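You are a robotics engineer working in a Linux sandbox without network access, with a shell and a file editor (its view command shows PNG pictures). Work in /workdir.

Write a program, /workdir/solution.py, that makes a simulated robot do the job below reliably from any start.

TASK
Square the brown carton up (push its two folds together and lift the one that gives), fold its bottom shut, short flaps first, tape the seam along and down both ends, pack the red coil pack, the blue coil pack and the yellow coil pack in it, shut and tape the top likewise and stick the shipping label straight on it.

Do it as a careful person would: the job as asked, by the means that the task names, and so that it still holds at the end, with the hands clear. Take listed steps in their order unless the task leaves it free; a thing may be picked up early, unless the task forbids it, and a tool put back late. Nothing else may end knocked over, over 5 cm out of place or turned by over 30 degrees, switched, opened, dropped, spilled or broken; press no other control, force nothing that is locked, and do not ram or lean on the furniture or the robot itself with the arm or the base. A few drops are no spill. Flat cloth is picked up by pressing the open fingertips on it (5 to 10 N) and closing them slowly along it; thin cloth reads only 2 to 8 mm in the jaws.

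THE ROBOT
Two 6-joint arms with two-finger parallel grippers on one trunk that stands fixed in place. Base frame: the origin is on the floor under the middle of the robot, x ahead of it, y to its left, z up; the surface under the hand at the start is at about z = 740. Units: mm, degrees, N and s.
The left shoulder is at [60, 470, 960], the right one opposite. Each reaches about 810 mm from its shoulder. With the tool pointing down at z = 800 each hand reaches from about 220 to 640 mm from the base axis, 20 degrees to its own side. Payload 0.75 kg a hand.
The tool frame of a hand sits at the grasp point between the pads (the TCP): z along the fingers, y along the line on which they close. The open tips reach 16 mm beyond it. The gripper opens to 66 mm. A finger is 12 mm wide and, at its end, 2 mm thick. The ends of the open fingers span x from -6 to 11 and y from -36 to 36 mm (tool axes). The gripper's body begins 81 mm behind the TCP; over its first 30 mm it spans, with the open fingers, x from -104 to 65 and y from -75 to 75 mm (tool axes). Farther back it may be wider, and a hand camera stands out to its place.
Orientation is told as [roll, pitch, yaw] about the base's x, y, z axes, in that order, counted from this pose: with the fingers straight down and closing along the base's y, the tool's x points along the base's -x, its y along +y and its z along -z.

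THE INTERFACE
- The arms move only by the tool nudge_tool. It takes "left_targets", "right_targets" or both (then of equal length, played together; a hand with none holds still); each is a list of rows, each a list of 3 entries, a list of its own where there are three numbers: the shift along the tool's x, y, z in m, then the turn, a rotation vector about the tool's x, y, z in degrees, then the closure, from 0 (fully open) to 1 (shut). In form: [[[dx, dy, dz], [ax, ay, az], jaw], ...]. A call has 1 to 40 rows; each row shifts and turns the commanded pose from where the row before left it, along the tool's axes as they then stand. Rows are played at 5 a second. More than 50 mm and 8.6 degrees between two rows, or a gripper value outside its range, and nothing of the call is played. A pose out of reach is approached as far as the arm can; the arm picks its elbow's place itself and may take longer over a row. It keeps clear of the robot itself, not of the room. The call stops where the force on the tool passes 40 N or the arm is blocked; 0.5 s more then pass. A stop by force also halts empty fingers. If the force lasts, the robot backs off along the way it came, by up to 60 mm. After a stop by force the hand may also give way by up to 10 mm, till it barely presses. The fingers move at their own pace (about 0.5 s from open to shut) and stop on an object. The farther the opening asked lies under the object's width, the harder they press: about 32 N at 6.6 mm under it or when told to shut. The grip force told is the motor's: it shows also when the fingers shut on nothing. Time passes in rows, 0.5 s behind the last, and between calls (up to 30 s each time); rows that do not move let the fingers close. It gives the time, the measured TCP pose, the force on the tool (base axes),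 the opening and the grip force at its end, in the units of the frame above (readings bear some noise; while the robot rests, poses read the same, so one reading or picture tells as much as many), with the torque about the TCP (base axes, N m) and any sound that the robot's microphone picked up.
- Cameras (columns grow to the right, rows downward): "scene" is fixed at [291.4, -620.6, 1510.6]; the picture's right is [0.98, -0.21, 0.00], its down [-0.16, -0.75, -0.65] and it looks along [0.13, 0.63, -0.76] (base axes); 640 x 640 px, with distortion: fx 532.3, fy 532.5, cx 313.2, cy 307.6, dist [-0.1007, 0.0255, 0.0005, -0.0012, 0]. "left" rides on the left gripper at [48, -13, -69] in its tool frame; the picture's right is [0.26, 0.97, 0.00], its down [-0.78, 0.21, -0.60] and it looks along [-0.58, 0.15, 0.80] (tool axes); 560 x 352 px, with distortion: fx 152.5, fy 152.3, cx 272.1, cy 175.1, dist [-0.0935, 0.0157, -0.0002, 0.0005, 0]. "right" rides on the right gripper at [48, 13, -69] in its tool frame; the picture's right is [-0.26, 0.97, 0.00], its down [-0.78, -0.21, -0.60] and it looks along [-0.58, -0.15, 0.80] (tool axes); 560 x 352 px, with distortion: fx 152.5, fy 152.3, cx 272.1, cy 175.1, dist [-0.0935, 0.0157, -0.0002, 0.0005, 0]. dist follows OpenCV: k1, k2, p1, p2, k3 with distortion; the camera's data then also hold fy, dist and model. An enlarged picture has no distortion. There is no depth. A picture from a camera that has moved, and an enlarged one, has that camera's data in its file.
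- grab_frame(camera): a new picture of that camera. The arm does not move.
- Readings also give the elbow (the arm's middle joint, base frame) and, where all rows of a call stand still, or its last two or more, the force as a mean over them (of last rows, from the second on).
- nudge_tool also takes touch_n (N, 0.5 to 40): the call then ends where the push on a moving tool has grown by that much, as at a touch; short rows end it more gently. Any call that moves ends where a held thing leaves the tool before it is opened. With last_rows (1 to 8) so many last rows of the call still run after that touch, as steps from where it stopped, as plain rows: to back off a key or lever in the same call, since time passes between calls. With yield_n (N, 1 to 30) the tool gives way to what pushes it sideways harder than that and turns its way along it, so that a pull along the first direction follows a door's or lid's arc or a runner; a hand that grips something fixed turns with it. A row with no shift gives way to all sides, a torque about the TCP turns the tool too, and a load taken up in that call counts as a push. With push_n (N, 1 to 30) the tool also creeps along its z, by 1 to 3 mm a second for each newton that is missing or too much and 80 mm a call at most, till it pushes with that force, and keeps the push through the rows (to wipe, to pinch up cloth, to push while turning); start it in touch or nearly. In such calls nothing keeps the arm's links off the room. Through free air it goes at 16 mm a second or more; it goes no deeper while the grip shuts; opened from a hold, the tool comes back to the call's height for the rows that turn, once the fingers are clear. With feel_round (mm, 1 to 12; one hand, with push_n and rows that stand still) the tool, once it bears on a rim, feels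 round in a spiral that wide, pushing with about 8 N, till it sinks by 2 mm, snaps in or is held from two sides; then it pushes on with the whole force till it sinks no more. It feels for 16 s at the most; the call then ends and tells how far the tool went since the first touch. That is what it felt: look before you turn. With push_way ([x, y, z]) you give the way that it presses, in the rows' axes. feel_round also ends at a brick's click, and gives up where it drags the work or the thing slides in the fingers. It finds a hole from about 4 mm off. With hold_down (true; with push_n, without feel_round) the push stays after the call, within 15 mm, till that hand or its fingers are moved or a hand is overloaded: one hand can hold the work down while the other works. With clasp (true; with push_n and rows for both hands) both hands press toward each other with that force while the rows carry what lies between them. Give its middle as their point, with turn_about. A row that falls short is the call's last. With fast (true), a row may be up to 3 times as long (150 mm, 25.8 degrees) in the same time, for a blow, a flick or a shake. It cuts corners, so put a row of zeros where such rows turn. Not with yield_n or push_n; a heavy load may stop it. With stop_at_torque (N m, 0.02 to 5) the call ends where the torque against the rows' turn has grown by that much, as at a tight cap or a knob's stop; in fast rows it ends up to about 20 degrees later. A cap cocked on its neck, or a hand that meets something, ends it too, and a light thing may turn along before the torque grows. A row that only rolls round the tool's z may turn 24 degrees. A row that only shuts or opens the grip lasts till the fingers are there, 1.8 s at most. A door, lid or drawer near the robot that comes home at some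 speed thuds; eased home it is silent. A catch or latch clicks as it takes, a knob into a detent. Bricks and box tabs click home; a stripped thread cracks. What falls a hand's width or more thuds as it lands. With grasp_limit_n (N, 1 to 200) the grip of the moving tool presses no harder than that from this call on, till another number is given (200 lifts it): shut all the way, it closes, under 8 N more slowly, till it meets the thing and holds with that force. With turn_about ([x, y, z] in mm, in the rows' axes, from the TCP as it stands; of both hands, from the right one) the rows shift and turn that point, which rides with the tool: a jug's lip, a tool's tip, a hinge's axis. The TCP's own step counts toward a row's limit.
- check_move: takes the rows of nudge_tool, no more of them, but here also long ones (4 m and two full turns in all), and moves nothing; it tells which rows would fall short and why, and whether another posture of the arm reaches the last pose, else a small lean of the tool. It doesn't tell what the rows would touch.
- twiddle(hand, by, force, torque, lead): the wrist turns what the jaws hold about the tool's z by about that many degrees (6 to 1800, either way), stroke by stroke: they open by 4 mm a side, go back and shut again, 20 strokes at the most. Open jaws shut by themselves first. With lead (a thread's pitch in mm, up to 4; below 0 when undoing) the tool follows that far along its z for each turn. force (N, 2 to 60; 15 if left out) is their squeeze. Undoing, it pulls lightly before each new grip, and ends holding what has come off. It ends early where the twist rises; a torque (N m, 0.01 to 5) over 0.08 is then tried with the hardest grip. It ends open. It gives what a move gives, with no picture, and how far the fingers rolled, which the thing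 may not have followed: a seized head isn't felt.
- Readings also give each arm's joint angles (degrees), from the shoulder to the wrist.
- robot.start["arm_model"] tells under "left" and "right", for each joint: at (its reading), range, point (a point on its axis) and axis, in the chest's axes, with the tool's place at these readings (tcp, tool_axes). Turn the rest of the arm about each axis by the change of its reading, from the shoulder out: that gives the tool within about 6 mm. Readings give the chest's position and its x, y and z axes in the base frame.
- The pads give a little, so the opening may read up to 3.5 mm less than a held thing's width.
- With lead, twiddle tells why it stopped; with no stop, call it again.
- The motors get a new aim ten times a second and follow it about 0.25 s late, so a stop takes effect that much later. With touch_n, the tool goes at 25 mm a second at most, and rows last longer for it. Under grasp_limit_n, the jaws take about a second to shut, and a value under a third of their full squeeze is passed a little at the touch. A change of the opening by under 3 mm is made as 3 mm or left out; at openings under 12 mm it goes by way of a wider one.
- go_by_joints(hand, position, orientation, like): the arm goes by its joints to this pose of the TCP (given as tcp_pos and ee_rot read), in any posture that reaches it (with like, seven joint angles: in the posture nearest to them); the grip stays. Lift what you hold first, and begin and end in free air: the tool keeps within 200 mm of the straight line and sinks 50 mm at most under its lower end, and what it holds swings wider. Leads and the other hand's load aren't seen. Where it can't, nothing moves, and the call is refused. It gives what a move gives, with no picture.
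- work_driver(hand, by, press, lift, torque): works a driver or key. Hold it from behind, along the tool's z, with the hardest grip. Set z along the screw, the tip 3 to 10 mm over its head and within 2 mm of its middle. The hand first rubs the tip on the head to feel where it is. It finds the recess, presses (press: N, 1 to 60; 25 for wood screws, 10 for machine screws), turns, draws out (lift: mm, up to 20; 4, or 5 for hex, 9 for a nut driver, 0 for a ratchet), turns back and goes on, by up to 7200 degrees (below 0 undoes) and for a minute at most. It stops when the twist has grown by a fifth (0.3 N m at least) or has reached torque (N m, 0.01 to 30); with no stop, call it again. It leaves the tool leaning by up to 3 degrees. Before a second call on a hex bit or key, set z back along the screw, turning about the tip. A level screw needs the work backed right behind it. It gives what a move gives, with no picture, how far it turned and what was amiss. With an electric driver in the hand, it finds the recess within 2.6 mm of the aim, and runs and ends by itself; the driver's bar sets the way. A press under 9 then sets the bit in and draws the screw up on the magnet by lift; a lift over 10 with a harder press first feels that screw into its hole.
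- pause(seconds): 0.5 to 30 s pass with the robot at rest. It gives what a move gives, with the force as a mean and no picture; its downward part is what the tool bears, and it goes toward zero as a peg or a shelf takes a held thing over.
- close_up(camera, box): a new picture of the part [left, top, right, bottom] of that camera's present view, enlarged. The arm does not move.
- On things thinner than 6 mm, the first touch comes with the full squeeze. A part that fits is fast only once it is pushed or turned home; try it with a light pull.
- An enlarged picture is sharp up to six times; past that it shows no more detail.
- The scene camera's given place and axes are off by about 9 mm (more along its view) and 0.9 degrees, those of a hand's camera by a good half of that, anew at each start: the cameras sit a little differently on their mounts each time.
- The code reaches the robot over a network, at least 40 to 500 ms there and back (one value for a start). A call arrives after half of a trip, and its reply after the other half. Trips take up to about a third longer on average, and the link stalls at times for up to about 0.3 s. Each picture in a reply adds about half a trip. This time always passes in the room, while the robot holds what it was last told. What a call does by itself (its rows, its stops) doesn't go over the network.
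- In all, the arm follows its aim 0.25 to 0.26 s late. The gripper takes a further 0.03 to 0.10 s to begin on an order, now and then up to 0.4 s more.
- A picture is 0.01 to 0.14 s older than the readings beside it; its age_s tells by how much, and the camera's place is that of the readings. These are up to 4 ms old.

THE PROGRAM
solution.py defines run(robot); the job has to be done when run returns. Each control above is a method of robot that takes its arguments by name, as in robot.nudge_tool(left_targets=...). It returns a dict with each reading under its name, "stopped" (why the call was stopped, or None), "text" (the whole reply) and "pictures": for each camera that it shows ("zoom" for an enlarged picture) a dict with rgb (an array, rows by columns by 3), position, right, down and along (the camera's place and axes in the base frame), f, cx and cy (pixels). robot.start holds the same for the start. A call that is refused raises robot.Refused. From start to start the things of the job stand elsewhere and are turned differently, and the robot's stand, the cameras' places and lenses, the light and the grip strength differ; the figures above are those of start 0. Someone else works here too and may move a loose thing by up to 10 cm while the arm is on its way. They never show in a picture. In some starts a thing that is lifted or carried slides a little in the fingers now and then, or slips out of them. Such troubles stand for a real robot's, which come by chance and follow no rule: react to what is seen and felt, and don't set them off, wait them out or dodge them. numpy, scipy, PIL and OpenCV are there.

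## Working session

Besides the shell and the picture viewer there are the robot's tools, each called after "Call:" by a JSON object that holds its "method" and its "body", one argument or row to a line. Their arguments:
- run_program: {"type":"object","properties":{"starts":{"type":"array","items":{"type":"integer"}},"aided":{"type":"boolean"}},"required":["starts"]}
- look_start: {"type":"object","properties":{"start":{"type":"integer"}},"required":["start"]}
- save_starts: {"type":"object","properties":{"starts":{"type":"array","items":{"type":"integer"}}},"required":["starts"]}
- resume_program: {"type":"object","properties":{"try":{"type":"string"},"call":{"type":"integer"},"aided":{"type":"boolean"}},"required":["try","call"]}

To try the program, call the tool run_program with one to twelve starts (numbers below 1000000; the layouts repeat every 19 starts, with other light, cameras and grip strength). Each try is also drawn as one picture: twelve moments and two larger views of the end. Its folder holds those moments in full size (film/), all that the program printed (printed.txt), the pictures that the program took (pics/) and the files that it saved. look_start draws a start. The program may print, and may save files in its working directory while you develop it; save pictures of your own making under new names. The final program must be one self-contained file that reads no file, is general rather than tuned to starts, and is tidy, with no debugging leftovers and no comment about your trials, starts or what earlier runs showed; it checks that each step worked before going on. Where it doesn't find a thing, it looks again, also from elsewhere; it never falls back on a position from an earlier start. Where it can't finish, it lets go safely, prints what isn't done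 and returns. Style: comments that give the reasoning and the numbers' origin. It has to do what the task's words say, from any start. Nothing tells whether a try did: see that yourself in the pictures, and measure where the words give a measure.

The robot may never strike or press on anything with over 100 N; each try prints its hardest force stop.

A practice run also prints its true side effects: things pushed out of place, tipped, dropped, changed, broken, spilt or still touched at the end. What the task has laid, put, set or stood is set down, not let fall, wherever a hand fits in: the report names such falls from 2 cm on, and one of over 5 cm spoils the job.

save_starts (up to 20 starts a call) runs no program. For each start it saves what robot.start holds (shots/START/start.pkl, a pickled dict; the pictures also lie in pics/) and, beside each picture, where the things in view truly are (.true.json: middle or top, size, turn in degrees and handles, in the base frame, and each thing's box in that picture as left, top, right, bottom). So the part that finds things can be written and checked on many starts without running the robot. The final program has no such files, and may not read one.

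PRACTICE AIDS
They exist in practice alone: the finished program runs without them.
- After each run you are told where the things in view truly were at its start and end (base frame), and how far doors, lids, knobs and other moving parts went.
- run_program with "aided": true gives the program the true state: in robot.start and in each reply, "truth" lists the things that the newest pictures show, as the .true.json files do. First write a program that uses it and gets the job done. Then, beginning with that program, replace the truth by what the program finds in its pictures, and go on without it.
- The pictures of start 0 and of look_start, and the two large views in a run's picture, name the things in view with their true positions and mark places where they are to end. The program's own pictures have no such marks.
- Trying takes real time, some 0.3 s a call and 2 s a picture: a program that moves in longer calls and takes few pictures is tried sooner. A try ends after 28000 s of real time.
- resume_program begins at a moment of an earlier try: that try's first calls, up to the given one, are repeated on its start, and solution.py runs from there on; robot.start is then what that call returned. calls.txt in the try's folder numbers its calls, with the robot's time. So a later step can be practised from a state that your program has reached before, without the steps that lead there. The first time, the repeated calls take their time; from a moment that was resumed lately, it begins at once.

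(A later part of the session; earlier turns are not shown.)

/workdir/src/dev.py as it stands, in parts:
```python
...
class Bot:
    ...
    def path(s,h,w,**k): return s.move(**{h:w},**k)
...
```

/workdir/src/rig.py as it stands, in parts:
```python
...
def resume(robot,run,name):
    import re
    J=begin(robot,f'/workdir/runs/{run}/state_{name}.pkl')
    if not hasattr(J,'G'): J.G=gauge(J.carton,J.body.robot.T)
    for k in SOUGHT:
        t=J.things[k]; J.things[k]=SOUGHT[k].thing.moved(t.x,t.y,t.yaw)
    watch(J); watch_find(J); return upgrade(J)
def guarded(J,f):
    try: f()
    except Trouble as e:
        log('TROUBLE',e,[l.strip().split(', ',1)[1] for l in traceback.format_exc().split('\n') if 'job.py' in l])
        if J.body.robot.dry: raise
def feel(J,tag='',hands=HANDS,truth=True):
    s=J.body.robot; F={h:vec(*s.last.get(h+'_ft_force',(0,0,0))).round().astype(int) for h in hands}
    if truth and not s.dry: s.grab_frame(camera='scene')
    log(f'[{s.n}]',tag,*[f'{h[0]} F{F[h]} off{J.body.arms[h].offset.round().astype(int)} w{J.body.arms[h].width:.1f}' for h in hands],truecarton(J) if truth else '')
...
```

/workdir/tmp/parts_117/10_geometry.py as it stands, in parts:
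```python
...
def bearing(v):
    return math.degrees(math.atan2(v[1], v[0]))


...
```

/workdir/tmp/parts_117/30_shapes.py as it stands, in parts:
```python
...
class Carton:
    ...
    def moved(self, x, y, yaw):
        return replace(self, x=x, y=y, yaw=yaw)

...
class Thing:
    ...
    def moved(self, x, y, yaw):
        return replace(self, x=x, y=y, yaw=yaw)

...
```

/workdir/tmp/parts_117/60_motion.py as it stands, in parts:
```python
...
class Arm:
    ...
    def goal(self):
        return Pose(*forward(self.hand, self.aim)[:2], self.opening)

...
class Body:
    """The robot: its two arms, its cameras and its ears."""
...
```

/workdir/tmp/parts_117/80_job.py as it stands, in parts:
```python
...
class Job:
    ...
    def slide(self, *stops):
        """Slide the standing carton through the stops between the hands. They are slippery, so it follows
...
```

```bash
cd /workdir; cat tmp/pc.py; awk '/s9 call/{f=1} f' runs/117_start5028/log.txt | cut -c1-200 | head -22; ls runs/117_start5028/pics | awk -F_ '$1>380 && $1<425' | grep png | tr '\n' ' '; sed -n 150,322p parts/40_seeing.py
```

```text
"""pc.py RUNDIR call[:box].. : pictures by call number (nearest earlier)"""
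import sys,subprocess,os
sys.path.insert(0,'/workdir/tmp')
calls=[l.split() for l in open(f'/workdir/runs/{sys.argv[1]}/calls.txt') if l[0].isdigit()]
frames=[int(c[0]) for c in calls if c[-1]=='grab_frame']
pics=sorted(f for f in os.listdir(f'/workdir/runs/{sys.argv[1]}/pics') if f.endswith('.png') and not f.startswith('000'))
args=[]
for a in sys.argv[2:]:
    n,*b=a.split(':'); i=max(i for i,f in enumerate(frames) if f<=int(n)); args.append(':'.join([pics[i][:-4],*b])); print(frames[i],pics[i])
subprocess.run(['python3','/workdir/tmp/pics.py',sys.argv[1],*args])
## checkpoint s9 call 363 t None
[366] find red coil pack 130 (416,132,-3) [-0.4  3.1 -0.7]
~ pack  17
[371] find red coil pack 8 (419,132,-3) [ 2.4  3.  -0.6]
[375] hold red [34.  6. 27.]
[377] hold red [34.  7. 27.]
[385] find red coil pack 130 (328,15,2) [-3.1 -0.8 -0.2]
[390] find red coil pack 8 (331,16,1) [ 0.3  0.2 -0.4]
[394] hold red [34.  5. 26.]
[397] !! ['stopped in row 5 (right hand): the held thing left the tool; the commanded pose is now the measured one']
[397] TROUBLE pack the red pack: stopped in row 5 (right hand): the held thing left the tool; the commanded pose is now the measured one ['pack2262', 'approach1830', 'approach1146', 'travel1124', 'pla
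[397] recover
[407] seen (464.8,-141.6) -80.9 w90 f[1 0 0 3] 0.98 d [-0. -1.] true [ 464.2 -141.8  792. ] -80.2 lb90 rb90 rt0 lt0 bt1 Ft1 lw90
[412] find red coil pack 130 None 
[415] find red coil pack 200 None 
[418] find red coil pack 200 None 
[421] find red coil pack 200 None 
[421] TROUBLE pack the red pack: the red is not to be seen ['pack2250', 'locate1750']
[421] recover
[431] seen (464.4,-141.7) -80.9 w90 f[1 0 0 3] 0.99 d [-0. -0.] true [ 464.2 -141.8  792. ] -80.2 lb90 rb90 lt0 rt0 bt1 Ft1 lw90
[436] find red coil pack 130 None 
[439] find red coil pack 200 None 
384_left.png 390_left.png 391_right.png 392_scene.png 401_right.png 403_right.png 407_left.png 411_left.png 414_left.png 415_scene.png 416_left.png 420_left.png 422_left.png     band that narrows from `reach` to 3 mm, and only if their outer side faces away from the shape.
    Returns the values, their standard deviations and the number of border points that agree.
    """
    def residuals(values, which=0):
        return np.concatenate([misses(s, g, which) for s, g in zip(shapes_for(values), groups)])

    guess, spread = vec(*guess), vec(*spread)
    noise = np.concatenate([np.full(o.sights.shape[1], o.noise) for group in groups for o in group])
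    values = guess.copy()
    for band in np.r_[reach, np.geomspace(reach, 3, 9), 3]:
        r = residuals(values)
        weights = (residuals(values, 1) > r + 0.05) * np.clip(1 - (r / band) ** 2, 0, 1) / np.hypot(noise, band / 2)
        slopes = columns(*((residuals(values + step) - r) / 0.05 * weights for step in np.eye(len(values)) * 0.05))
        normal = slopes.T @ slopes + np.diag(spread ** -2)
        values = values - np.linalg.solve(normal, slopes.T @ (r * weights) + (values - guess) / spread ** 2)
    residuals(values)
    return Fit(values, np.sqrt(np.linalg.inv(normal).diagonal()), int((weights > 0).sum()))


def search(thing, views, scores, span, turn):
    """Move the thing, by up to `span` mm and `turn` degrees, to where it covers the best of the
    views' score pictures. Returns it and the mean score, summed over the views."""
    points = thing.moved(0, 0, 0).shape().samples(20)
    points = points[::len(points) // 90 + 1]
    size = np.linalg.norm(points[:, :2], axis=1).max()
    step = min(max(span / 8, 4), size / 4)
    while True:
        shifts = np.arange(-span, span + 1, step)
        places = np.array(list(itertools.product(thing.x + shifts, thing.y + shifts, [0])))
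        best = []
        for yaw in thing.yaw + np.linspace(-turn, turn, 2 * math.ceil(math.radians(turn) * size / step / 1.5) + 1):
            trial = places[:, None] + points @ about(2, yaw).T
            total = sum(view.read(score, trial).mean(1) for view, score in zip(views, scores))
            best.append((total.max(), *places[total.argmax(), :2], yaw))
        value, *pose = max(best)
        thing = thing.moved(*pose)
        if step <= 4:
            return thing, value
        span, turn, step = 1.5 * step, min(turn, math.degrees(1.5 * step / size)), max(step / 3, 4)


def carton_masks(view):
    """The carton's pixels, and those against which its outline is to be trusted. So for all things."""
    return view.mask('card', 'orange'), view.mask('table')


def gun_masks(view):
    return view.mask('red'), view.mask('table', 'orange', 'card', 'grey')


def tray_masks(view):
    return view.mask('grey', 'red', 'blue', 'yellow'), view.mask('table')


def label_masks(view, z=LABEL.z):
    paper = np.any([np.zeros_like(view.lit), *view.papers(z, LABEL_LENGTH * LABEL_WIDTH)], 0)
    return paper, ~paper


def pack_masks(view, colour, z=PACK.z + PACK_SIZE[2] / 2):
    """A pack is known by the white sticker on its top and the rim of its own colour round that."""
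    rim = view.rim(colour)
    stickers = [patch for patch in view.papers(z, np.prod(STICKER_SIZE[:2]), PAPER_LEVELS, rim)
                if rim[ndimage.binary_dilation(patch, iterations=2) & ~patch].mean() > 0.35]
    inside = np.any([np.zeros_like(rim), *stickers], 0)
    return inside, view.lit & ~inside & ndimage.binary_dilation(rim & ~inside, iterations=5)


def find(thing, views, masks, span, turn):
    """The thing where the views show it, within `span` mm and `turn` degrees of where it was; else None."""
    masks = [masks(view) for view in views]
    scores = [inside - 1.5 * view.mask('table') for view, (inside, _) in zip(views, masks)]
    thing, score = search(thing, views, scores, span, turn)
    if score < 0.25:
        return None
    outlines = [view.outline(*pair, thing.shape(), 25) for view, pair in zip(views, masks)]
    fit = fit_outlines(lambda values: [thing.moved(*values).shape()], (thing.x, thing.y, thing.yaw), (15, 15, 10), [outlines], 18)
    return thing.moved(*fit.values) if fit.support > 40 and fit.doubt.max() < 2 else None


def find_carton(carton, views, room, span=0):
    """The carton as the views show it, and the share of its outline that this explains. It is sought within
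    `span` mm of where it was expected; each hinge is first tried through its range."""
    def carton_for(values):
        return replace(carton.moved(*values[:3]), wall=max(values[3], 2), flaps=tuple(values[4:]) or carton.flaps)

    def misfit(values):
        return np.minimum(np.abs(misses(carton_for(values).shape(), outlines)), 10).sum() + np.abs(values - guess).sum() / 2

    masks = [carton_masks(view) for view in views]
    if span:
        carton = search(carton, views, [inside - 2.0 * outside for inside, outside in masks], span, span / 3)[0]
    outlines = [view.outline(*pair, carton.shape(), 60, room.on_bare_table) for view, pair in zip(views, masks)]
    count = sum(o.sights.shape[1] for o in outlines)
    if count < 60:
        return carton, 0
    flaps = () if carton.lying else carton.flaps
    values = guess = vec(carton.x, carton.y, carton.yaw, carton.wall, *flaps)
    for reach in (25, 10):
        for i, angles in enumerate([range(2, 125, 6)] + [range(0, 95, 6)] * len(flaps), 3):
            trials = [values] + [np.r_[values[:i], angle, values[i + 1:]] for angle in angles]
            values = min(trials, key=misfit)
        fit = fit_outlines(lambda v: [carton_for(v).shape()], values, [15, 15, 8, 8] + [8] * len(flaps), [outlines], reach)
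        values = fit.values
    return carton_for(values), fit.support / count


def is_taped(carton, views):
    """Whether no spot of the seam or of the ends below it shows as bare board. Tape is 0.25 to 0.6 more
    orange than the board beside it; glare or a glancing view can hide that, but not from all sides."""
    spots = [(along, TOP, Z) for along in range(-100, 101, 20)]
    spots += [(side * END, TOP - down, side * carton.along) for side in (-1, 1) for down in (12, 28)]
    for along, up, normal in spots:
        points = np.array([carton.point(along, across, up) for across in (0, -48, 48)])
        tints = [view.read(view.hues[..., 0] - view.hues[..., 1], points) for view in views
                 if unit(view.origin - points[0]) @ normal > 0.4]
        if tints and 0.3 < max(tint[0] for tint in tints) and max(tint[0] - tint[1:].max() for tint in tints) < 0.1:
            return False
    return True


def find_held_gun(view):
    """The gun's swing in the right hand and how far it has slid along, as that hand's camera shows; None if it shows no gun."""
    def form_for(values):
        return GUN.form.placed(*gun_in_hand(*values)[:2]).placed(*view.tool[:2])

    def overlap(values):
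        covered = form_for(values).miss(view.origin, rays) < 0
        return (covered & red[rows, cols]).sum() / (covered | red[rows, cols]).sum()

    # The hub is dull in the shade, so here all counts as red that is redder than board and tape.
    red = view.lit & (view.hues @ vec(1, 0.8) > 0.11)
    rows, cols = np.multiply(np.nonzero(view.lit[::4, ::4]), 4)
    rays = view.sights(np.c_[cols, rows].astype(float)) @ view.axes.T
    swing = max(range(24, 92, 3), key=lambda swing: overlap([swing]))
    guess = max(itertools.product(range(swing - 6, swing + 7, 2), range(-16, 17, 8)), key=overlap)
    if overlap(guess) < 0.5:
        return None
    outline = view.outline(red, view.lit & ~red, form_for(guess), 12)
    return tuple(fit_outlines(lambda values: [form_for(values)], (*guess, 0), (4, 5, 3), [[outline]], 8).values[:2])


def find_held_pack(view, colour, expected):
    """How the hand holds a pack, in the terms of PACK_HOLD, as its camera shows; None if it shows no such pack."""
    def form_for(values):
        return PACK.form.placed(*pack_in_hand(*values)[:2]).placed(*view.tool[:2])

    rim = view.rim(colour)
    patches = ndimage.label(view.pale() & view.lit & ~rim)[0]
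    sticker = patches == 1 + np.bincount(view.read(patches, form_for(expected).samples(10)), minlength=2)[1:].argmax()
    outline = view.outline(sticker, ndimage.binary_dilation(rim, iterations=4) & ~sticker, form_for(expected), 40)
    fits = [fit_outlines(lambda values: [form_for(values)], (*expected + X * slid, 0, 0), (15, 10, 12, 3, 2), [[outline]], 20)
            for slid in (0, -25, -50)]
    # The sticker's long edges fit wherever the pack has slid to, so it counts as unmoved unless an end shows more.
    fit = max(fits, key=lambda fit: fit.support + 12 * (fit is fits[0]))
    return fit.values[:3] if fit.support > 80 else None


def calibrate(views, carton):
    """The robot's errors and the flat carton's place that make all views of it agree."""
    def shapes_for(values):
        for view in views:
            view.place(values[3:])
        return [carton.moved(*values[:3]).shape()]

    outlines = [v.outline(v.mask('card'), v.mask('table'), carton.shape(), 60) for v in views]
    fit = fit_outlines(shapes_for, [carton.x, carton.y, carton.yaw, *ERROR_SPREAD * 0], [50, 50, 10, *ERROR_SPREAD],
                       [outlines], 45)
    carton = carton.moved(*fit.values[:3])
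    agreement = [np.sum(np.abs(misses(carton.shape(), [o])) < 2) for o in outlines]
    return fit.values[3:], carton, agreement
```

```bash
cd /workdir; python3 tmp/pc.py 117_start5028 412 415 418 421; cat tmp/pics.py; sed -n 1,148p parts/40_seeing.py
```

```text
412 457_left.png
415 460_left.png
418 464_left.png
421 467_left.png
"""pics.py RUN name[:x0,y0,x1,y1] ... -> tmp/z.png"""
import sys,glob
from PIL import Image,ImageDraw
d=sorted(glob.glob(f'/workdir/runs/{sys.argv[1]}*'))[0]; ims=[]
for a in sys.argv[2:]:
    n,*b=a.split(':'); f=(glob.glob(f'{d}/pics/{n}*.png')+glob.glob(f'{d}/film/{n}*.png'))[0]; im=Image.open(f).convert('RGB')
    if b: im=im.crop([int(v) for v in b[0].split(',')])
    im=im.resize((im.width*352//im.height,352),Image.LANCZOS); ImageDraw.Draw(im).text((2,2),n,fill='red'); ims.append(im)
rows=[[]]
for im in ims:
    if sum(i.width for i in rows[-1])+im.width>1250: rows.append([])
    rows[-1].append(im)
o=Image.new('RGB',(max(sum(i.width for i in r) for r in rows),352*len(rows)))
for y,r in enumerate(rows):
    x=0
    for im in r: o.paste(im,(x,352*y)); x+=im.width
o.save('/workdir/tmp/z.png')
# ------------------------------------------------------------------------------------ seeing

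# Colours as ranges of ln(red / green) and ln(blue / green), which light and shade leave alone.
# A camera's cast is taken out by bringing the table to TABLE_HUE.
TABLE_HUE = vec(-0.49, -0.12)
HUES = {'table': ((-0.80, -0.27), (-0.30, 0.06)), 'card': ((0.07, 0.38), (-0.62, -0.20)),
        'red': ((0.58, 3.0), (-0.55, 0.35)), 'blue': ((-1.6, -0.12), (0.16, 1.5)),
        'yellow': ((-0.05, 0.30), (-3.0, -0.66)), 'orange': ((0.27, 0.75), (-3.0, -0.56)),
        'grey': ((-0.14, 0.14), (-0.17, 0.14))}
RIM_HUES = {'red': (1, -0.1), 'blue': (-0.7, 0.7), 'yellow': (0.1, -1)}
# Brightness, with the table's as 1. The black robot takes on the hue of what is near it, so the dark is
# left out. White paper is brighter than the grey tray beside it, but both vary with glare and shade.
DARK, BRIGHT = 0.42, 1.3
PAPER_LEVELS = (2.1, 1.65, BRIGHT, 1.05, 0.85)

# What is wrong with the robot's own figures: twelve errors of each arm (see true_pose), then shift and
# turn of each camera. The spreads follow the robot's description; the wrists carry most of its 2 to 6 degrees.
ARM_ERRORS = {'left': slice(0, 12), 'right': slice(12, 24)}
CAMERA_ERRORS = {'left': slice(24, 30), 'right': slice(30, 36), 'scene': slice(36, 42)}
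ERROR_SPREAD = vec(*[0.3, 0.3, 0.3, 3, 3, 3, 4, 4, 4, 0.4, 0.4, 0.4] * 2, *[6, 6, 6, 0.5, 0.5, 0.5] * 2,
                   12, 12, 12, 0.9, 0.9, 0.9)


def hues_of(rgb):
    logs = np.log(cv2.GaussianBlur(rgb.astype(np.float32), (0, 0), 0.8) + 3)
    return logs[..., [0, 2]] - logs[..., 1:2]


def colour_cast(rgb):
    """How far this camera shows the green table from TABLE_HUE."""
    hues = hues_of(rgb)
    green = (hues[..., 0] < -0.25) & (np.abs(hues[..., 1] + 0.14) < 0.24) & (rgb[..., 1] > 45)
    return np.median(hues[green], 0) - TABLE_HUE if green.sum() > 500 else np.zeros(2)


def camera_pose(picture):
    u, _, vt = np.linalg.svd(columns(*(vec(*picture[k]) for k in ('right', 'down', 'along'))))
    return Pose(vec(*picture['position']), u @ vt)


class View:
    """A picture and the camera that took it. `mount` is the camera's pose on the tool, whose arm's
    joints read `joints`; the scene camera has none and is mounted in the room."""

    def __init__(self, camera, picture, mount, joints, cast):
        self.camera, self.mount, self.joints = camera, mount, joints
        self.rgb = picture['rgb']
        self.hues = hues_of(self.rgb) - cast
        self.lit = np.ones(self.rgb.shape[:2], bool)
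        light = cv2.GaussianBlur(self.rgb.max(2), (0, 0), 0.8)
        table = light[self.mask('table')]
        self.light = light / (np.median(table) if len(table) > 500 else 90)
        self.lit = self.light > DARK
        self.lens = vec([picture['f'], 0, picture['cx']], [0, picture.get('fy', picture['f']), picture['cy']], [0, 0, 1])
        self.distortion = vec(*picture.get('dist', [0] * 5))
        self.tool = self.origin = self.axes = None

    def place(self, errors):
        self.tool = Pose(np.zeros(3), np.eye(3))
        if self.joints is not None:
            self.tool = true_pose(self.camera, self.joints, errors[ARM_ERRORS[self.camera]])
        error = errors[CAMERA_ERRORS[self.camera]]
        self.origin = self.tool.p + self.tool.R @ (self.mount.p + error[:3])
        self.axes = self.tool.R @ turned(error[3:]) @ self.mount.R
        return self

    def mask(self, *colours):
        found = np.zeros_like(self.lit)
        for colour in colours:
            low, high = np.transpose(HUES[colour])
            found |= ((self.hues > low) & (self.hues < high)).all(2)
        return found & self.lit

    def rim(self, colour):
        """A pack's rim is thin and its sticker's glare pales it, so only the direction of its hue counts."""
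        return self.lit & (self.hues @ unit(vec(*RIM_HUES[colour])) > np.maximum(0.8 * np.linalg.norm(self.hues, axis=2), 0.14))

    def pale(self):
        return (np.abs(self.hues) < 0.28).all(2)

    def pixels(self, points):
        """Where points show; those behind the camera or far off its axis land outside the picture."""
        local = (points - self.origin) @ self.axes
        xy = local[..., :2] / np.maximum(local[..., 2:], 1e-3)
        r2 = (xy * xy).sum(-1, keepdims=True)
        k1, k2 = self.distortion[:2]
        return np.where(r2 < 9, xy * (1 + r2 * (k1 + r2 * k2)) * self.lens.diagonal()[:2] + self.lens[:2, 2], -9)

    def read(self, image, points):
        """The values of `image` where the points show, 0 outside the picture."""
        u, v = np.moveaxis(np.rint(self.pixels(points)).astype(int), -1, 0)
        return np.pad(image, 1)[np.clip(v + 1, 0, image.shape[0] + 1), np.clip(u + 1, 0, image.shape[1] + 1)]

    def sights(self, pixels):
        """Lines of sight through pixels, in the camera's axes."""
        xy = cv2.undistortPointsIter(pixels.reshape(-1, 1, 2), self.lens, self.distortion, None, None,
                                     (cv2.TERM_CRITERIA_COUNT, 30, 0)) if pixels.size else pixels
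        return unit(np.concatenate([xy.reshape(pixels.shape), np.ones(pixels.shape[:-1] + (1,))], -1))

    def papers(self, z, area, levels=(BRIGHT, 0.85), but=np.False_):
        """A mask for each patch of white paper, print and all, that would have about this area at height z."""
        pale = self.pale() & ~but
        for white in (pale & (self.light > least) for least in levels):
            for contour in cv2.findContours(np.uint8(white), cv2.RETR_CCOMP, cv2.CHAIN_APPROX_NONE)[0]:
                if len(contour) > 30 and cv2.contourArea(contour, oriented=True) < 0:
                    sights = self.sights(contour[:, 0].astype(float)) @ self.axes.T
                    border = np.float32(sights[:, :2] * (z - self.origin[2]) / np.minimum(sights[:, 2:], -1e-3))
                    hull = cv2.contourArea(cv2.convexHull(border))
                    if 0.3 < hull / area < 1.4 and cv2.contourArea(border) > 0.6 * hull:
                        yield cv2.drawContours(np.zeros(white.shape, np.uint8), [contour], 0, 1, cv2.FILLED) > 0

    def outline(self, inside, outside, near, margin, trusted=None):
        """The border between two masks, within `margin` of the shape `near`, where trusted(origin, rays)."""
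        inside = cv2.morphologyEx(inside.astype(np.uint8), cv2.MORPH_OPEN, np.ones((3, 3)))
        contours = cv2.findContours(inside, cv2.RETR_LIST, cv2.CHAIN_APPROX_NONE)[0]
        points = np.concatenate([np.zeros((0, 2), int), *(c[:, 0] for c in contours)])
        smooth = cv2.GaussianBlur(inside.astype(np.float32), (0, 0), 1.8)
        outward = unit(1e-9 - columns(*(g[points[:, 1], points[:, 0]] for g in np.gradient(smooth)[::-1])))
        steps = np.arange(-2.5, 4.01, 0.5)
        probes = np.moveaxis(points[:, None] + outward[:, None] * steps[:, None], -1, 0)[::-1]
        keep = (ndimage.map_coordinates(inside, probes[..., 1], order=0) > 0) \
            & (ndimage.map_coordinates(outside.astype(np.uint8), probes[..., -1], order=0) > 0)
        points, outward, probes = points[keep].astype(float), outward[keep], probes[:, keep]
        # Summing the inner colour's share across the border places it to a fraction of a pixel.
        colours = columns(*(ndimage.map_coordinates(self.rgb[..., c].astype(float), probes, order=1) for c in range(3)))
        contrast = colours[:, :1] - colours[:, -1:]
        share = np.clip(((colours - colours[:, -1:]) * contrast).sum(2) / ((contrast ** 2).sum(2) + 1), 0, 1)
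        points += outward * (steps[0] - 0.25 + 0.5 * share.sum(1, keepdims=True))
        sights = self.sights(np.stack([points, points + outward]))
        rays = sights[0] @ self.axes.T
        close = np.flatnonzero((np.abs(near.miss(self.origin, rays)) < margin) & (trusted(self.origin, rays) if trusted else True))
        pixel = np.linalg.norm(near.centres.mean(0) - self.origin) / self.lens[0, 0]
        return Outline(self, sights[:, close[::len(close) // 250 + 1]], math.hypot(pixel, 2))


# `sights` holds a line through each border point and one a pixel farther out; `noise` is in mm.
Outline = namedtuple('Outline', 'view sights noise')
Fit = namedtuple('Fit', 'values doubt support')


def misses(shape, outlines, which=0):
    origins = np.concatenate([np.broadcast_to(o.view.origin, o.sights[0].shape) for o in outlines])
    return shape.miss(origins, np.concatenate([o.sights[which] @ o.view.axes.T for o in outlines]))


def fit_outlines(shapes_for, guess, spread, groups, reach):
    """The values for which the shapes' outlines lie on the ones seen.
```

View /workdir/tmp/z.png

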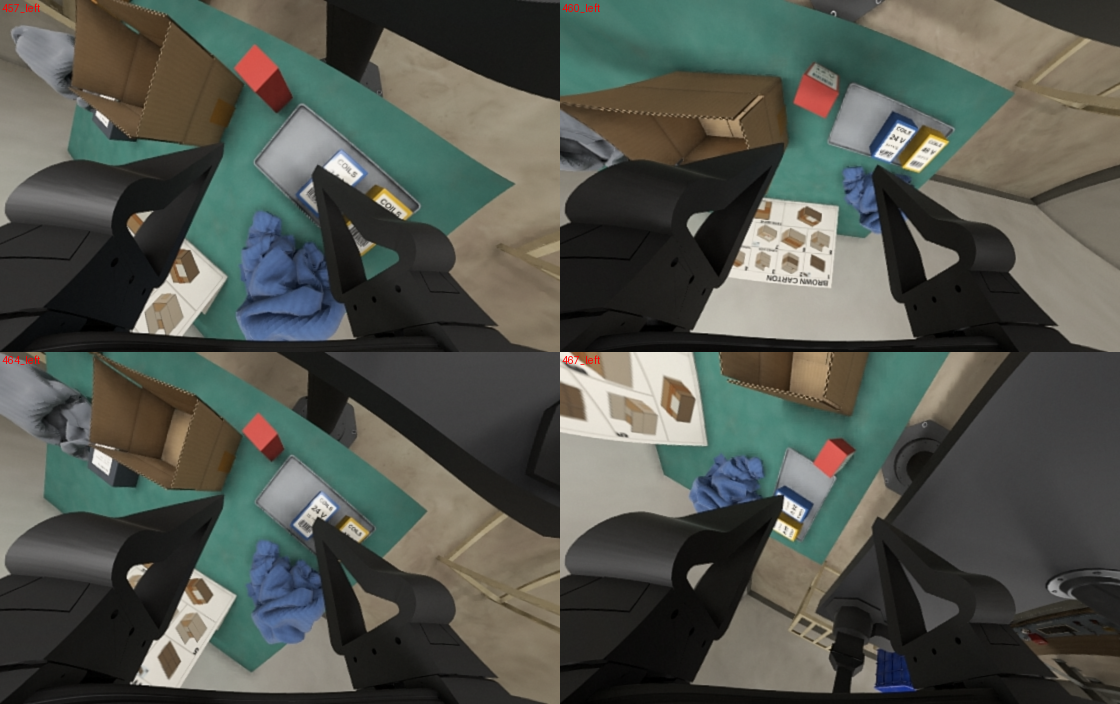

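```bash
cd /workdir; grep -H "TROUBLE.*held thing left\|TROUBLE.*not in the fingers\|TROUBLE.*not in the hand" runs/1[01]*/log.txt | sed 's/runs.//; s/.log.txt//; s/; the commanded pose is now the measured one//; s/stopped in row//' | cut -c1-210; ls -d runs/1[01]*_start* | wc -l
```

```text
105_start1009:[491] TROUBLE pack the blue pack:  5 (left hand): the held thing left the tool ['pack2159', 'take_pack2130', 'go1021', 'move1018', 'play1000', 'call967']
105_start1025:[236] TROUBLE tape the bottom:  6 (right hand): the held thing left the tool ['seal2078', 'take_gun2015', 'go1021', 'move1018', 'play1000', 'call967']
110_start2014:[502] TROUBLE pack the yellow pack: the yellow pack is not in the fingers as it should be ['pack2208', 'take_pack2172', 'pack_hold2159']
110_start2015:[201] TROUBLE tape the bottom:  6 (right hand): the held thing left the tool ['seal2117', 'take_gun2054', 'go1055', 'move1052', 'play1034', 'call1001']
110_start2020:[470] TROUBLE pack the yellow pack: the yellow pack is not in the fingers as it should be ['pack2208', 'take_pack2172', 'pack_hold2159']
110_start2020:[512] TROUBLE pack the yellow pack: the yellow pack is not in the fingers as it should be ['pack2208', 'take_pack2172', 'pack_hold2159']
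110_start2020:[537] TROUBLE pack the yellow pack: the yellow pack is not in the fingers as it should be ['pack2208', 'take_pack2172', 'pack_hold2159']
110_start2020:[562] TROUBLE pack the yellow pack: the yellow pack is not in the fingers as it should be ['pack2208', 'take_pack2172', 'pack_hold2159']
110_start2020:[587] TROUBLE pack the yellow pack: the yellow pack is not in the fingers as it should be ['pack2208', 'take_pack2172', 'pack_hold2159']
110_start2023:[451] TROUBLE pack the blue pack: the blue pack is not in the fingers as it should be ['pack2212', 'pack_hold2159']
111_start3015:[486] TROUBLE pack the yellow pack:  5 (left hand): the held thing left the tool ['pack2216', 'take_pack2185', 'go1059', 'move1056', 'play1038', 'call1005']
115_start4017:[268] TROUBLE tape the bottom:  5 (right hand): the held thing left the tool ['seal2163', 'take_gun2101', 'go1062', 'move1059', 'play1041', 'call1008']
115_start4017:[445] TROUBLE pack the red pack:  4 (left hand): the held thing left the tool ['pack2252', 'park_pack2236', 'approach1144', 'travel1122', 'play1041', 'call1008']
117_start5026:[868] TROUBLE tape the top:  5 (right hand): the held thing left the tool ['seal2168', 'take_gun2104', 'go1064', 'move1061', 'play1043', 'call1010']
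117_start5028:[397] TROUBLE pack the red pack:  5 (right hand): the held thing left the tool ['pack2262', 'approach1830', 'approach1146', 'travel1124', 'play1043', 'call1010']
73
```

```bash
cd /workdir; sed -n 200,215p src/rig.py; cat > solution.py <<'E'
import sys; sys.path.insert(0,'/workdir/src')
from rig import *
def run(robot):
    J=resume(robot,'117_start5033','s12'); b=J.body; mv=job.Body.move
    def move(s,paths,**k):
        mv(s,paths,**k)
        if len(paths)==2:
            g=b.right.goal.p-b.left.goal.p; feel(J,f'mid{((b.right.goal.p+b.left.goal.p)/2)[:2].round()} {bearing(g):.0f}')
    job.Body.move=move
    c=J.carton
    guarded(J,lambda:J.slide(c.moved(443,-131,-75),c.moved(433,-101,-75),c.moved(433,-101,-90)))
    c=J.carton
    guarded(J,lambda:J.slide(c.moved(c.x,c.y,-65),c.moved(c.x-30,c.y+60,-65),c.moved(c.x-30,c.y+60,-100),c.moved(c.x-40,c.y+10,-100),c.moved(c.x-40,c.y+10,-95)))
E
```

```text
def spy_moves(J,truth=False):
    mv=job.Body.move
    def move(b,paths,**k):
        try: mv(b,paths,**k)
        finally: feel(J,str(traceback.extract_stack()[-2].lineno),hands=list(paths),truth=truth)
    job.Body.move=move
def flat_truth(J):
    s=J.body.robot; s.grab_frame(camera='scene'); t=s.T['brown carton']; p,a=true_of(J.G,t)
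    return p+heading(a)*75,a
class Slow(Exception): pass
def timed(J,limit=60,rows=40):
    """log real time of calls; abort when the simulation crawls"""
    J.body.rows_a_call=rows; call=job.__dict__.setdefault('_call',job.Body.call)
    def wrap(b,control,moving=(),**k):
        t=time.time(); t0=b.robot.__dict__.get('tl')
        try: call(b,control,moving,**k)
```

Call:
{"method": "resume_program", "body": {
  "try": "117_start5033",
  "call": 523,
  "aided": true
}}

```text
start 5033: the program ran to its end; ended at 1179 s after 60 calls; force stops 0; side effects: none; picture: runs/118_start5033/film.png
truly, at the start (base frame, mm): brown carton middle [369.0, -75.0, 742.0], turned -90.0 degrees; red coil pack middle [349.0, 328.0, 766.0], turned -89.0 degrees; brown carton inside top [324.0, -75.0, 818.0], turned -90.0 degrees; blue coil pack middle [349.0, 240.0, 766.0], turned -91.0 degrees; yellow coil pack middle [349.0, 152.0, 766.0], turned -88.0 degrees; shipping label middle [583.0, -285.0, 815.0], turned -90.0 degrees; grey pack tray middle [349.0, 240.0, 747.0], turned -90.0 degrees; brown carton left bottom flap middle [284.0, -40.0, 748.0], turned to 0.0 degrees (shut 90.0, open 0.0); brown carton front bottom flap middle [280.0, -75.0, 742.0], turned to 0.0 degrees (shut 90.0, open 0.0); brown carton left wall middle [369.0, -40.0, 748.0], turned to 2.0 degrees (shut 90.0, open 0.0); brown carton back bottom flap middle [280.0, -225.0, 751.0], turned to 0.0 degrees (shut 90.0, open 0.0); blue work shirt middle [576.0, 338.0, 784.0], its own corners (two of the hem, then the upper outer ends) [[483.0, 330.0, 743.0], [586.0, 355.0, 742.0], [495.0, 214.0, 752.0], [508.0, 397.0, 741.0]], the middle of its top edge [684.0, 306.0, 745.0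], 12% lying open; brown carton back wall middle [369.0, -225.0, 751.0], turned to 178.0 degrees (shut 90.0, open 0.0); brown carton right bottom flap middle [284.0, -260.0, 744.0], turned to -0.0 degrees (shut 90.0, open 0.0); brown carton left top flap middle [454.0, -40.0, 748.0], turned to 0.0 degrees (shut 90.0, open 0.0); brown carton right wall middle [369.0, -260.0, 744.0], turned to 2.0 degrees (shut 90.0, open 0.0)
truly, at the end (base frame, mm): brown carton middle [461.0, -94.0, 792.0], turned -96.0 degrees; red coil pack middle [392.0, -88.0, 765.0], turned -95.0 degrees; brown carton inside top [385.0, -87.0, 748.0], turned -96.0 degrees; blue coil pack middle [390.0, -154.0, 769.0], turned -97.0 degrees; yellow coil pack middle [403.0, -15.0, 769.0], turned -91.0 degrees; shipping label middle [583.0, -285.0, 815.0], turned -90.0 degrees; brown carton left top flap middle [396.0, 25.0, 877.0], turned to -0.0 degrees (shut 90.0, open 0.0); brown carton right top flap middle [374.0, -198.0, 877.0], turned to 0.2 degrees (shut 90.0, open 0.0); brown carton back top flap middle [309.0, -79.0, 881.0], turned to 0.7 degrees (shut 90.0, open 0.0); brown carton left wall middle [396.0, 24.0, 792.0], turned to 89.9 degrees (shut 90.0, open 0.0); brown carton right wall middle [374.0, -198.0, 792.0], turned to 89.9 degrees (shut 90.0, open 0.0); brown carton front top flap middle [462.0, -95.0, 881.0], turned to -1.2 degrees (shut 90.0, open 0.0); grey pack tray middle [349.0, 240.0, 747.0], turned -90.0 degrees; brown carton back wall middle [309.0, -79.0, 792.0], turned to 90.1 degrees (shut 90.0, open 0.0); brown carton left bottom flap middle [392.0, -14.0, 745.0], turned to 89.7 degrees (shut 90.0, open 0.0); brown carton back bottom flap middle [347.0, -83.0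, 742.0], turned to 90.0 degrees (shut 90.0, open 0.0)
truly, parts that move: brown carton left bottom flap turns from 90 (shut) to 0 (open) degrees: 0 at the start, 0 to 126.8 on the way, 89.7 at the end; brown carton front bottom flap turns from 90 (shut) to 0 (open) degrees: 0 at the start, -1.2 to 90.3 on the way, 90 at the end; brown carton left wall turns from 90 (shut) to 0 (open) degrees: 2 at the start, 2 to 135 on the way, 89.9 at the end; brown carton back bottom flap turns from 90 (shut) to 0 (open) degrees: 0 at the start, 0 to 90.3 on the way, 90 at the end; brown carton back wall turns from 90 (shut) to 0 (open) degrees: 178 at the start, 45 to 178 on the way, 90.1 at the end; brown carton right bottom flap turns from 90 (shut) to 0 (open) degrees: -0 at the start, -0 to 126.1 on the way, 89.7 at the end; brown carton left top flap turns from 90 (shut) to 0 (open) degrees: 0 at the start, 0 to 0.4 on the way, -0 at the end; brown carton right wall turns from 90 (shut) to 0 (open) degrees: 2 at the start, 2 to 135 on the way, 89.9 at the end
```

```bash
cd /workdir; cut -c1-150 runs/118_start5033/log.txt | sed 's/ w66.0//g; s/ lb90.*//; s/ rb90.*//; s/ lt0.*//'; python3 tmp/pc.py 118_start5033 558:180,130,480,430 560:180,130,480,430 562:180,130,480,430 564:180,130,480,430
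```

```text
[530] mid[ 443. -131.] -90 l F[0 1 5] off[2 0 2] w65.4 r F[2 0 5] off[-1 -3 -2] w65.4 true [ 442.3 -131.3  792. ] -90.1 bb90
[532] mid[ 443. -131.] -90 l F[-12  13   2] off[3 0 2] w65.4 r F[-8 -3  4] off[ 0 -2 -1] w65.4 true [ 442.3 -131.3  792. ] -90.1 bb90
[534] mid[ 443. -131.] -83 l F[13 -5 -6] off[ 5 -2  7] w65.4 r F[-10  -8   2] off[ 2 -2  1] w65.4 true [ 438.3 -133.8  792. ] -86.5 bb90
[536] mid[ 443. -131.] -75 l F[11 -7 -8] off[ 5 -4  8] w65.4 r F[-10  -6   3] off[ 2 -1  1] w65.4 true [ 435.3 -135.8  792. ] -77.2
[538] mid[ 433. -101.] -75 l F[ 11 -11  -7] off[ 3 -7 11] w65.4 r F[10 -6 -2] off[ 1 -3 -2] w65.4 true [ 429.5 -107.3  792. ] -75.6
[540] mid[ 433. -101.] -82 l F[-11  14   4] off[ 4 -4  7] w65.4 r F[15 -3 -6] off[ 0 -2 -1] w65.4 true [ 435.  -103.3  792. ] -80.6
[542] mid[ 433. -101.] -90 l F[-12  15   4] off[ 4 -3  8] w65.4 r F[12 -2 -6] off[ 1 -1  0] w65.4 true [ 442.  -102.3  792. ] -88.3
[544] mid[ 433. -101.] -90 l F[ 0 -1 -7] off[2 0 2] w65.4 r F[ 1  1 -8] off[ 0 -2 -2] w65.4 true [ 442.  -102.3  792. ] -88.3
[550] seen (442.6,-101.5) -88.5 w90 f[ 1  0  2 -1] 0.97 d [10. -1.] true [ 442.  -102.3  792. ] -88.3
[557] mid[ 443. -101.] -89 l F[0 2 6] off[2 0 1] w65.4 r F[ 2 -1  4] off[-1 -2 -2] w65.4 true [ 442.  -102.3  792. ] -88.3 bb90
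[559] mid[ 443. -101.] -89 l F[-11  10   3] off[2 0 1] w65.4 r F[-10  -3   5] off[ 1 -2 -1] w65.4 true [ 442.  -102.3  792. ] -88.3 bb90
[561] mid[ 443. -101.] -77 l F[10 -4 -6] off[ 3 -4  7] w65.4 r F[-10  -9   2] off[ 3 -2  1] w65.4 true [ 440.5 -105.3  792. ] -79.3
[563] mid[ 442. -101.] -65 l F[ 9 -5 -8] off[ 4 -4  8] w65.4 r F[-12  -8   3] off[ 1 -1  1] w65.4 true [ 428.  -111.3  792. ] -66.6
[565] mid[412. -41.] -65 l F[ 7 -8 -7] off[ 6 -6 10] w65.4 r F[18 -1 -6] off[ 2 -4  0] w65.4 true [402.3 -52.6 792. ] -65.5
[567] mid[413. -41.] -77 l F[-10  12   5] off[ 6 -4  8] w65.4 r F[14 -1 -6] off[ 1 -2 -1] w65.4 true [411.4 -45.1 792. ] -75.4
[569] mid[413. -41.] -88 l F[-11  10   2] off[ 5 -4  8] w65.4 r F[13 -2 -6] off[ 1 -1  0] w65.4 true [394.9 -44.5 792. ] -87.0
[571] mid[413. -41.] -100 l F[-11  12   2] off[ 4 -3  6] w65.4 r F[10  0 -7] off[1 0 1] w65.4 true [394.9 -39.5 792. ] -98.9
[573] mid[403. -91.] -100 l F[-9 15  4] off[ 5 -1  5] w65.4 r F[ 8  4 -6] off[1 3 2] w65.4 true [387.6 -87.  792. ] -100.4
[575] mid[403. -91.] -95 l F[14 -4 -7] off[ 5 -2  6] w65.4 r F[-9 -7  4] off[2 1 2] w65.4 true [385.1 -90.  792. ] -96.0
[577] mid[403. -91.] -95 l F[ 0 -1 -8] off[ 2 -1  1] w65.4 r F[-1  1 -8] off[-1 -1 -3] w65.4 true [385.1 -90.  792. ] -96.0
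[583] seen (385.3,-89.3) -96.2 w90 f[ 0  4  1 -1] 0.94 d [-17.   2.] true [385.1 -90.  792. ] -96.0Traceback (most recent call last):
  File "/workdir/tmp/pc.py", line 9, in <module>
    n,*b=a.split(':'); i=max(i for i,f in enumerate(frames) if f<=int(n)); args.append(':'.join([pics[i][:-4],*b])); print(frames[i],pics[i])
                                                                                                 ~~~~^^^
IndexError: list index out of range
```

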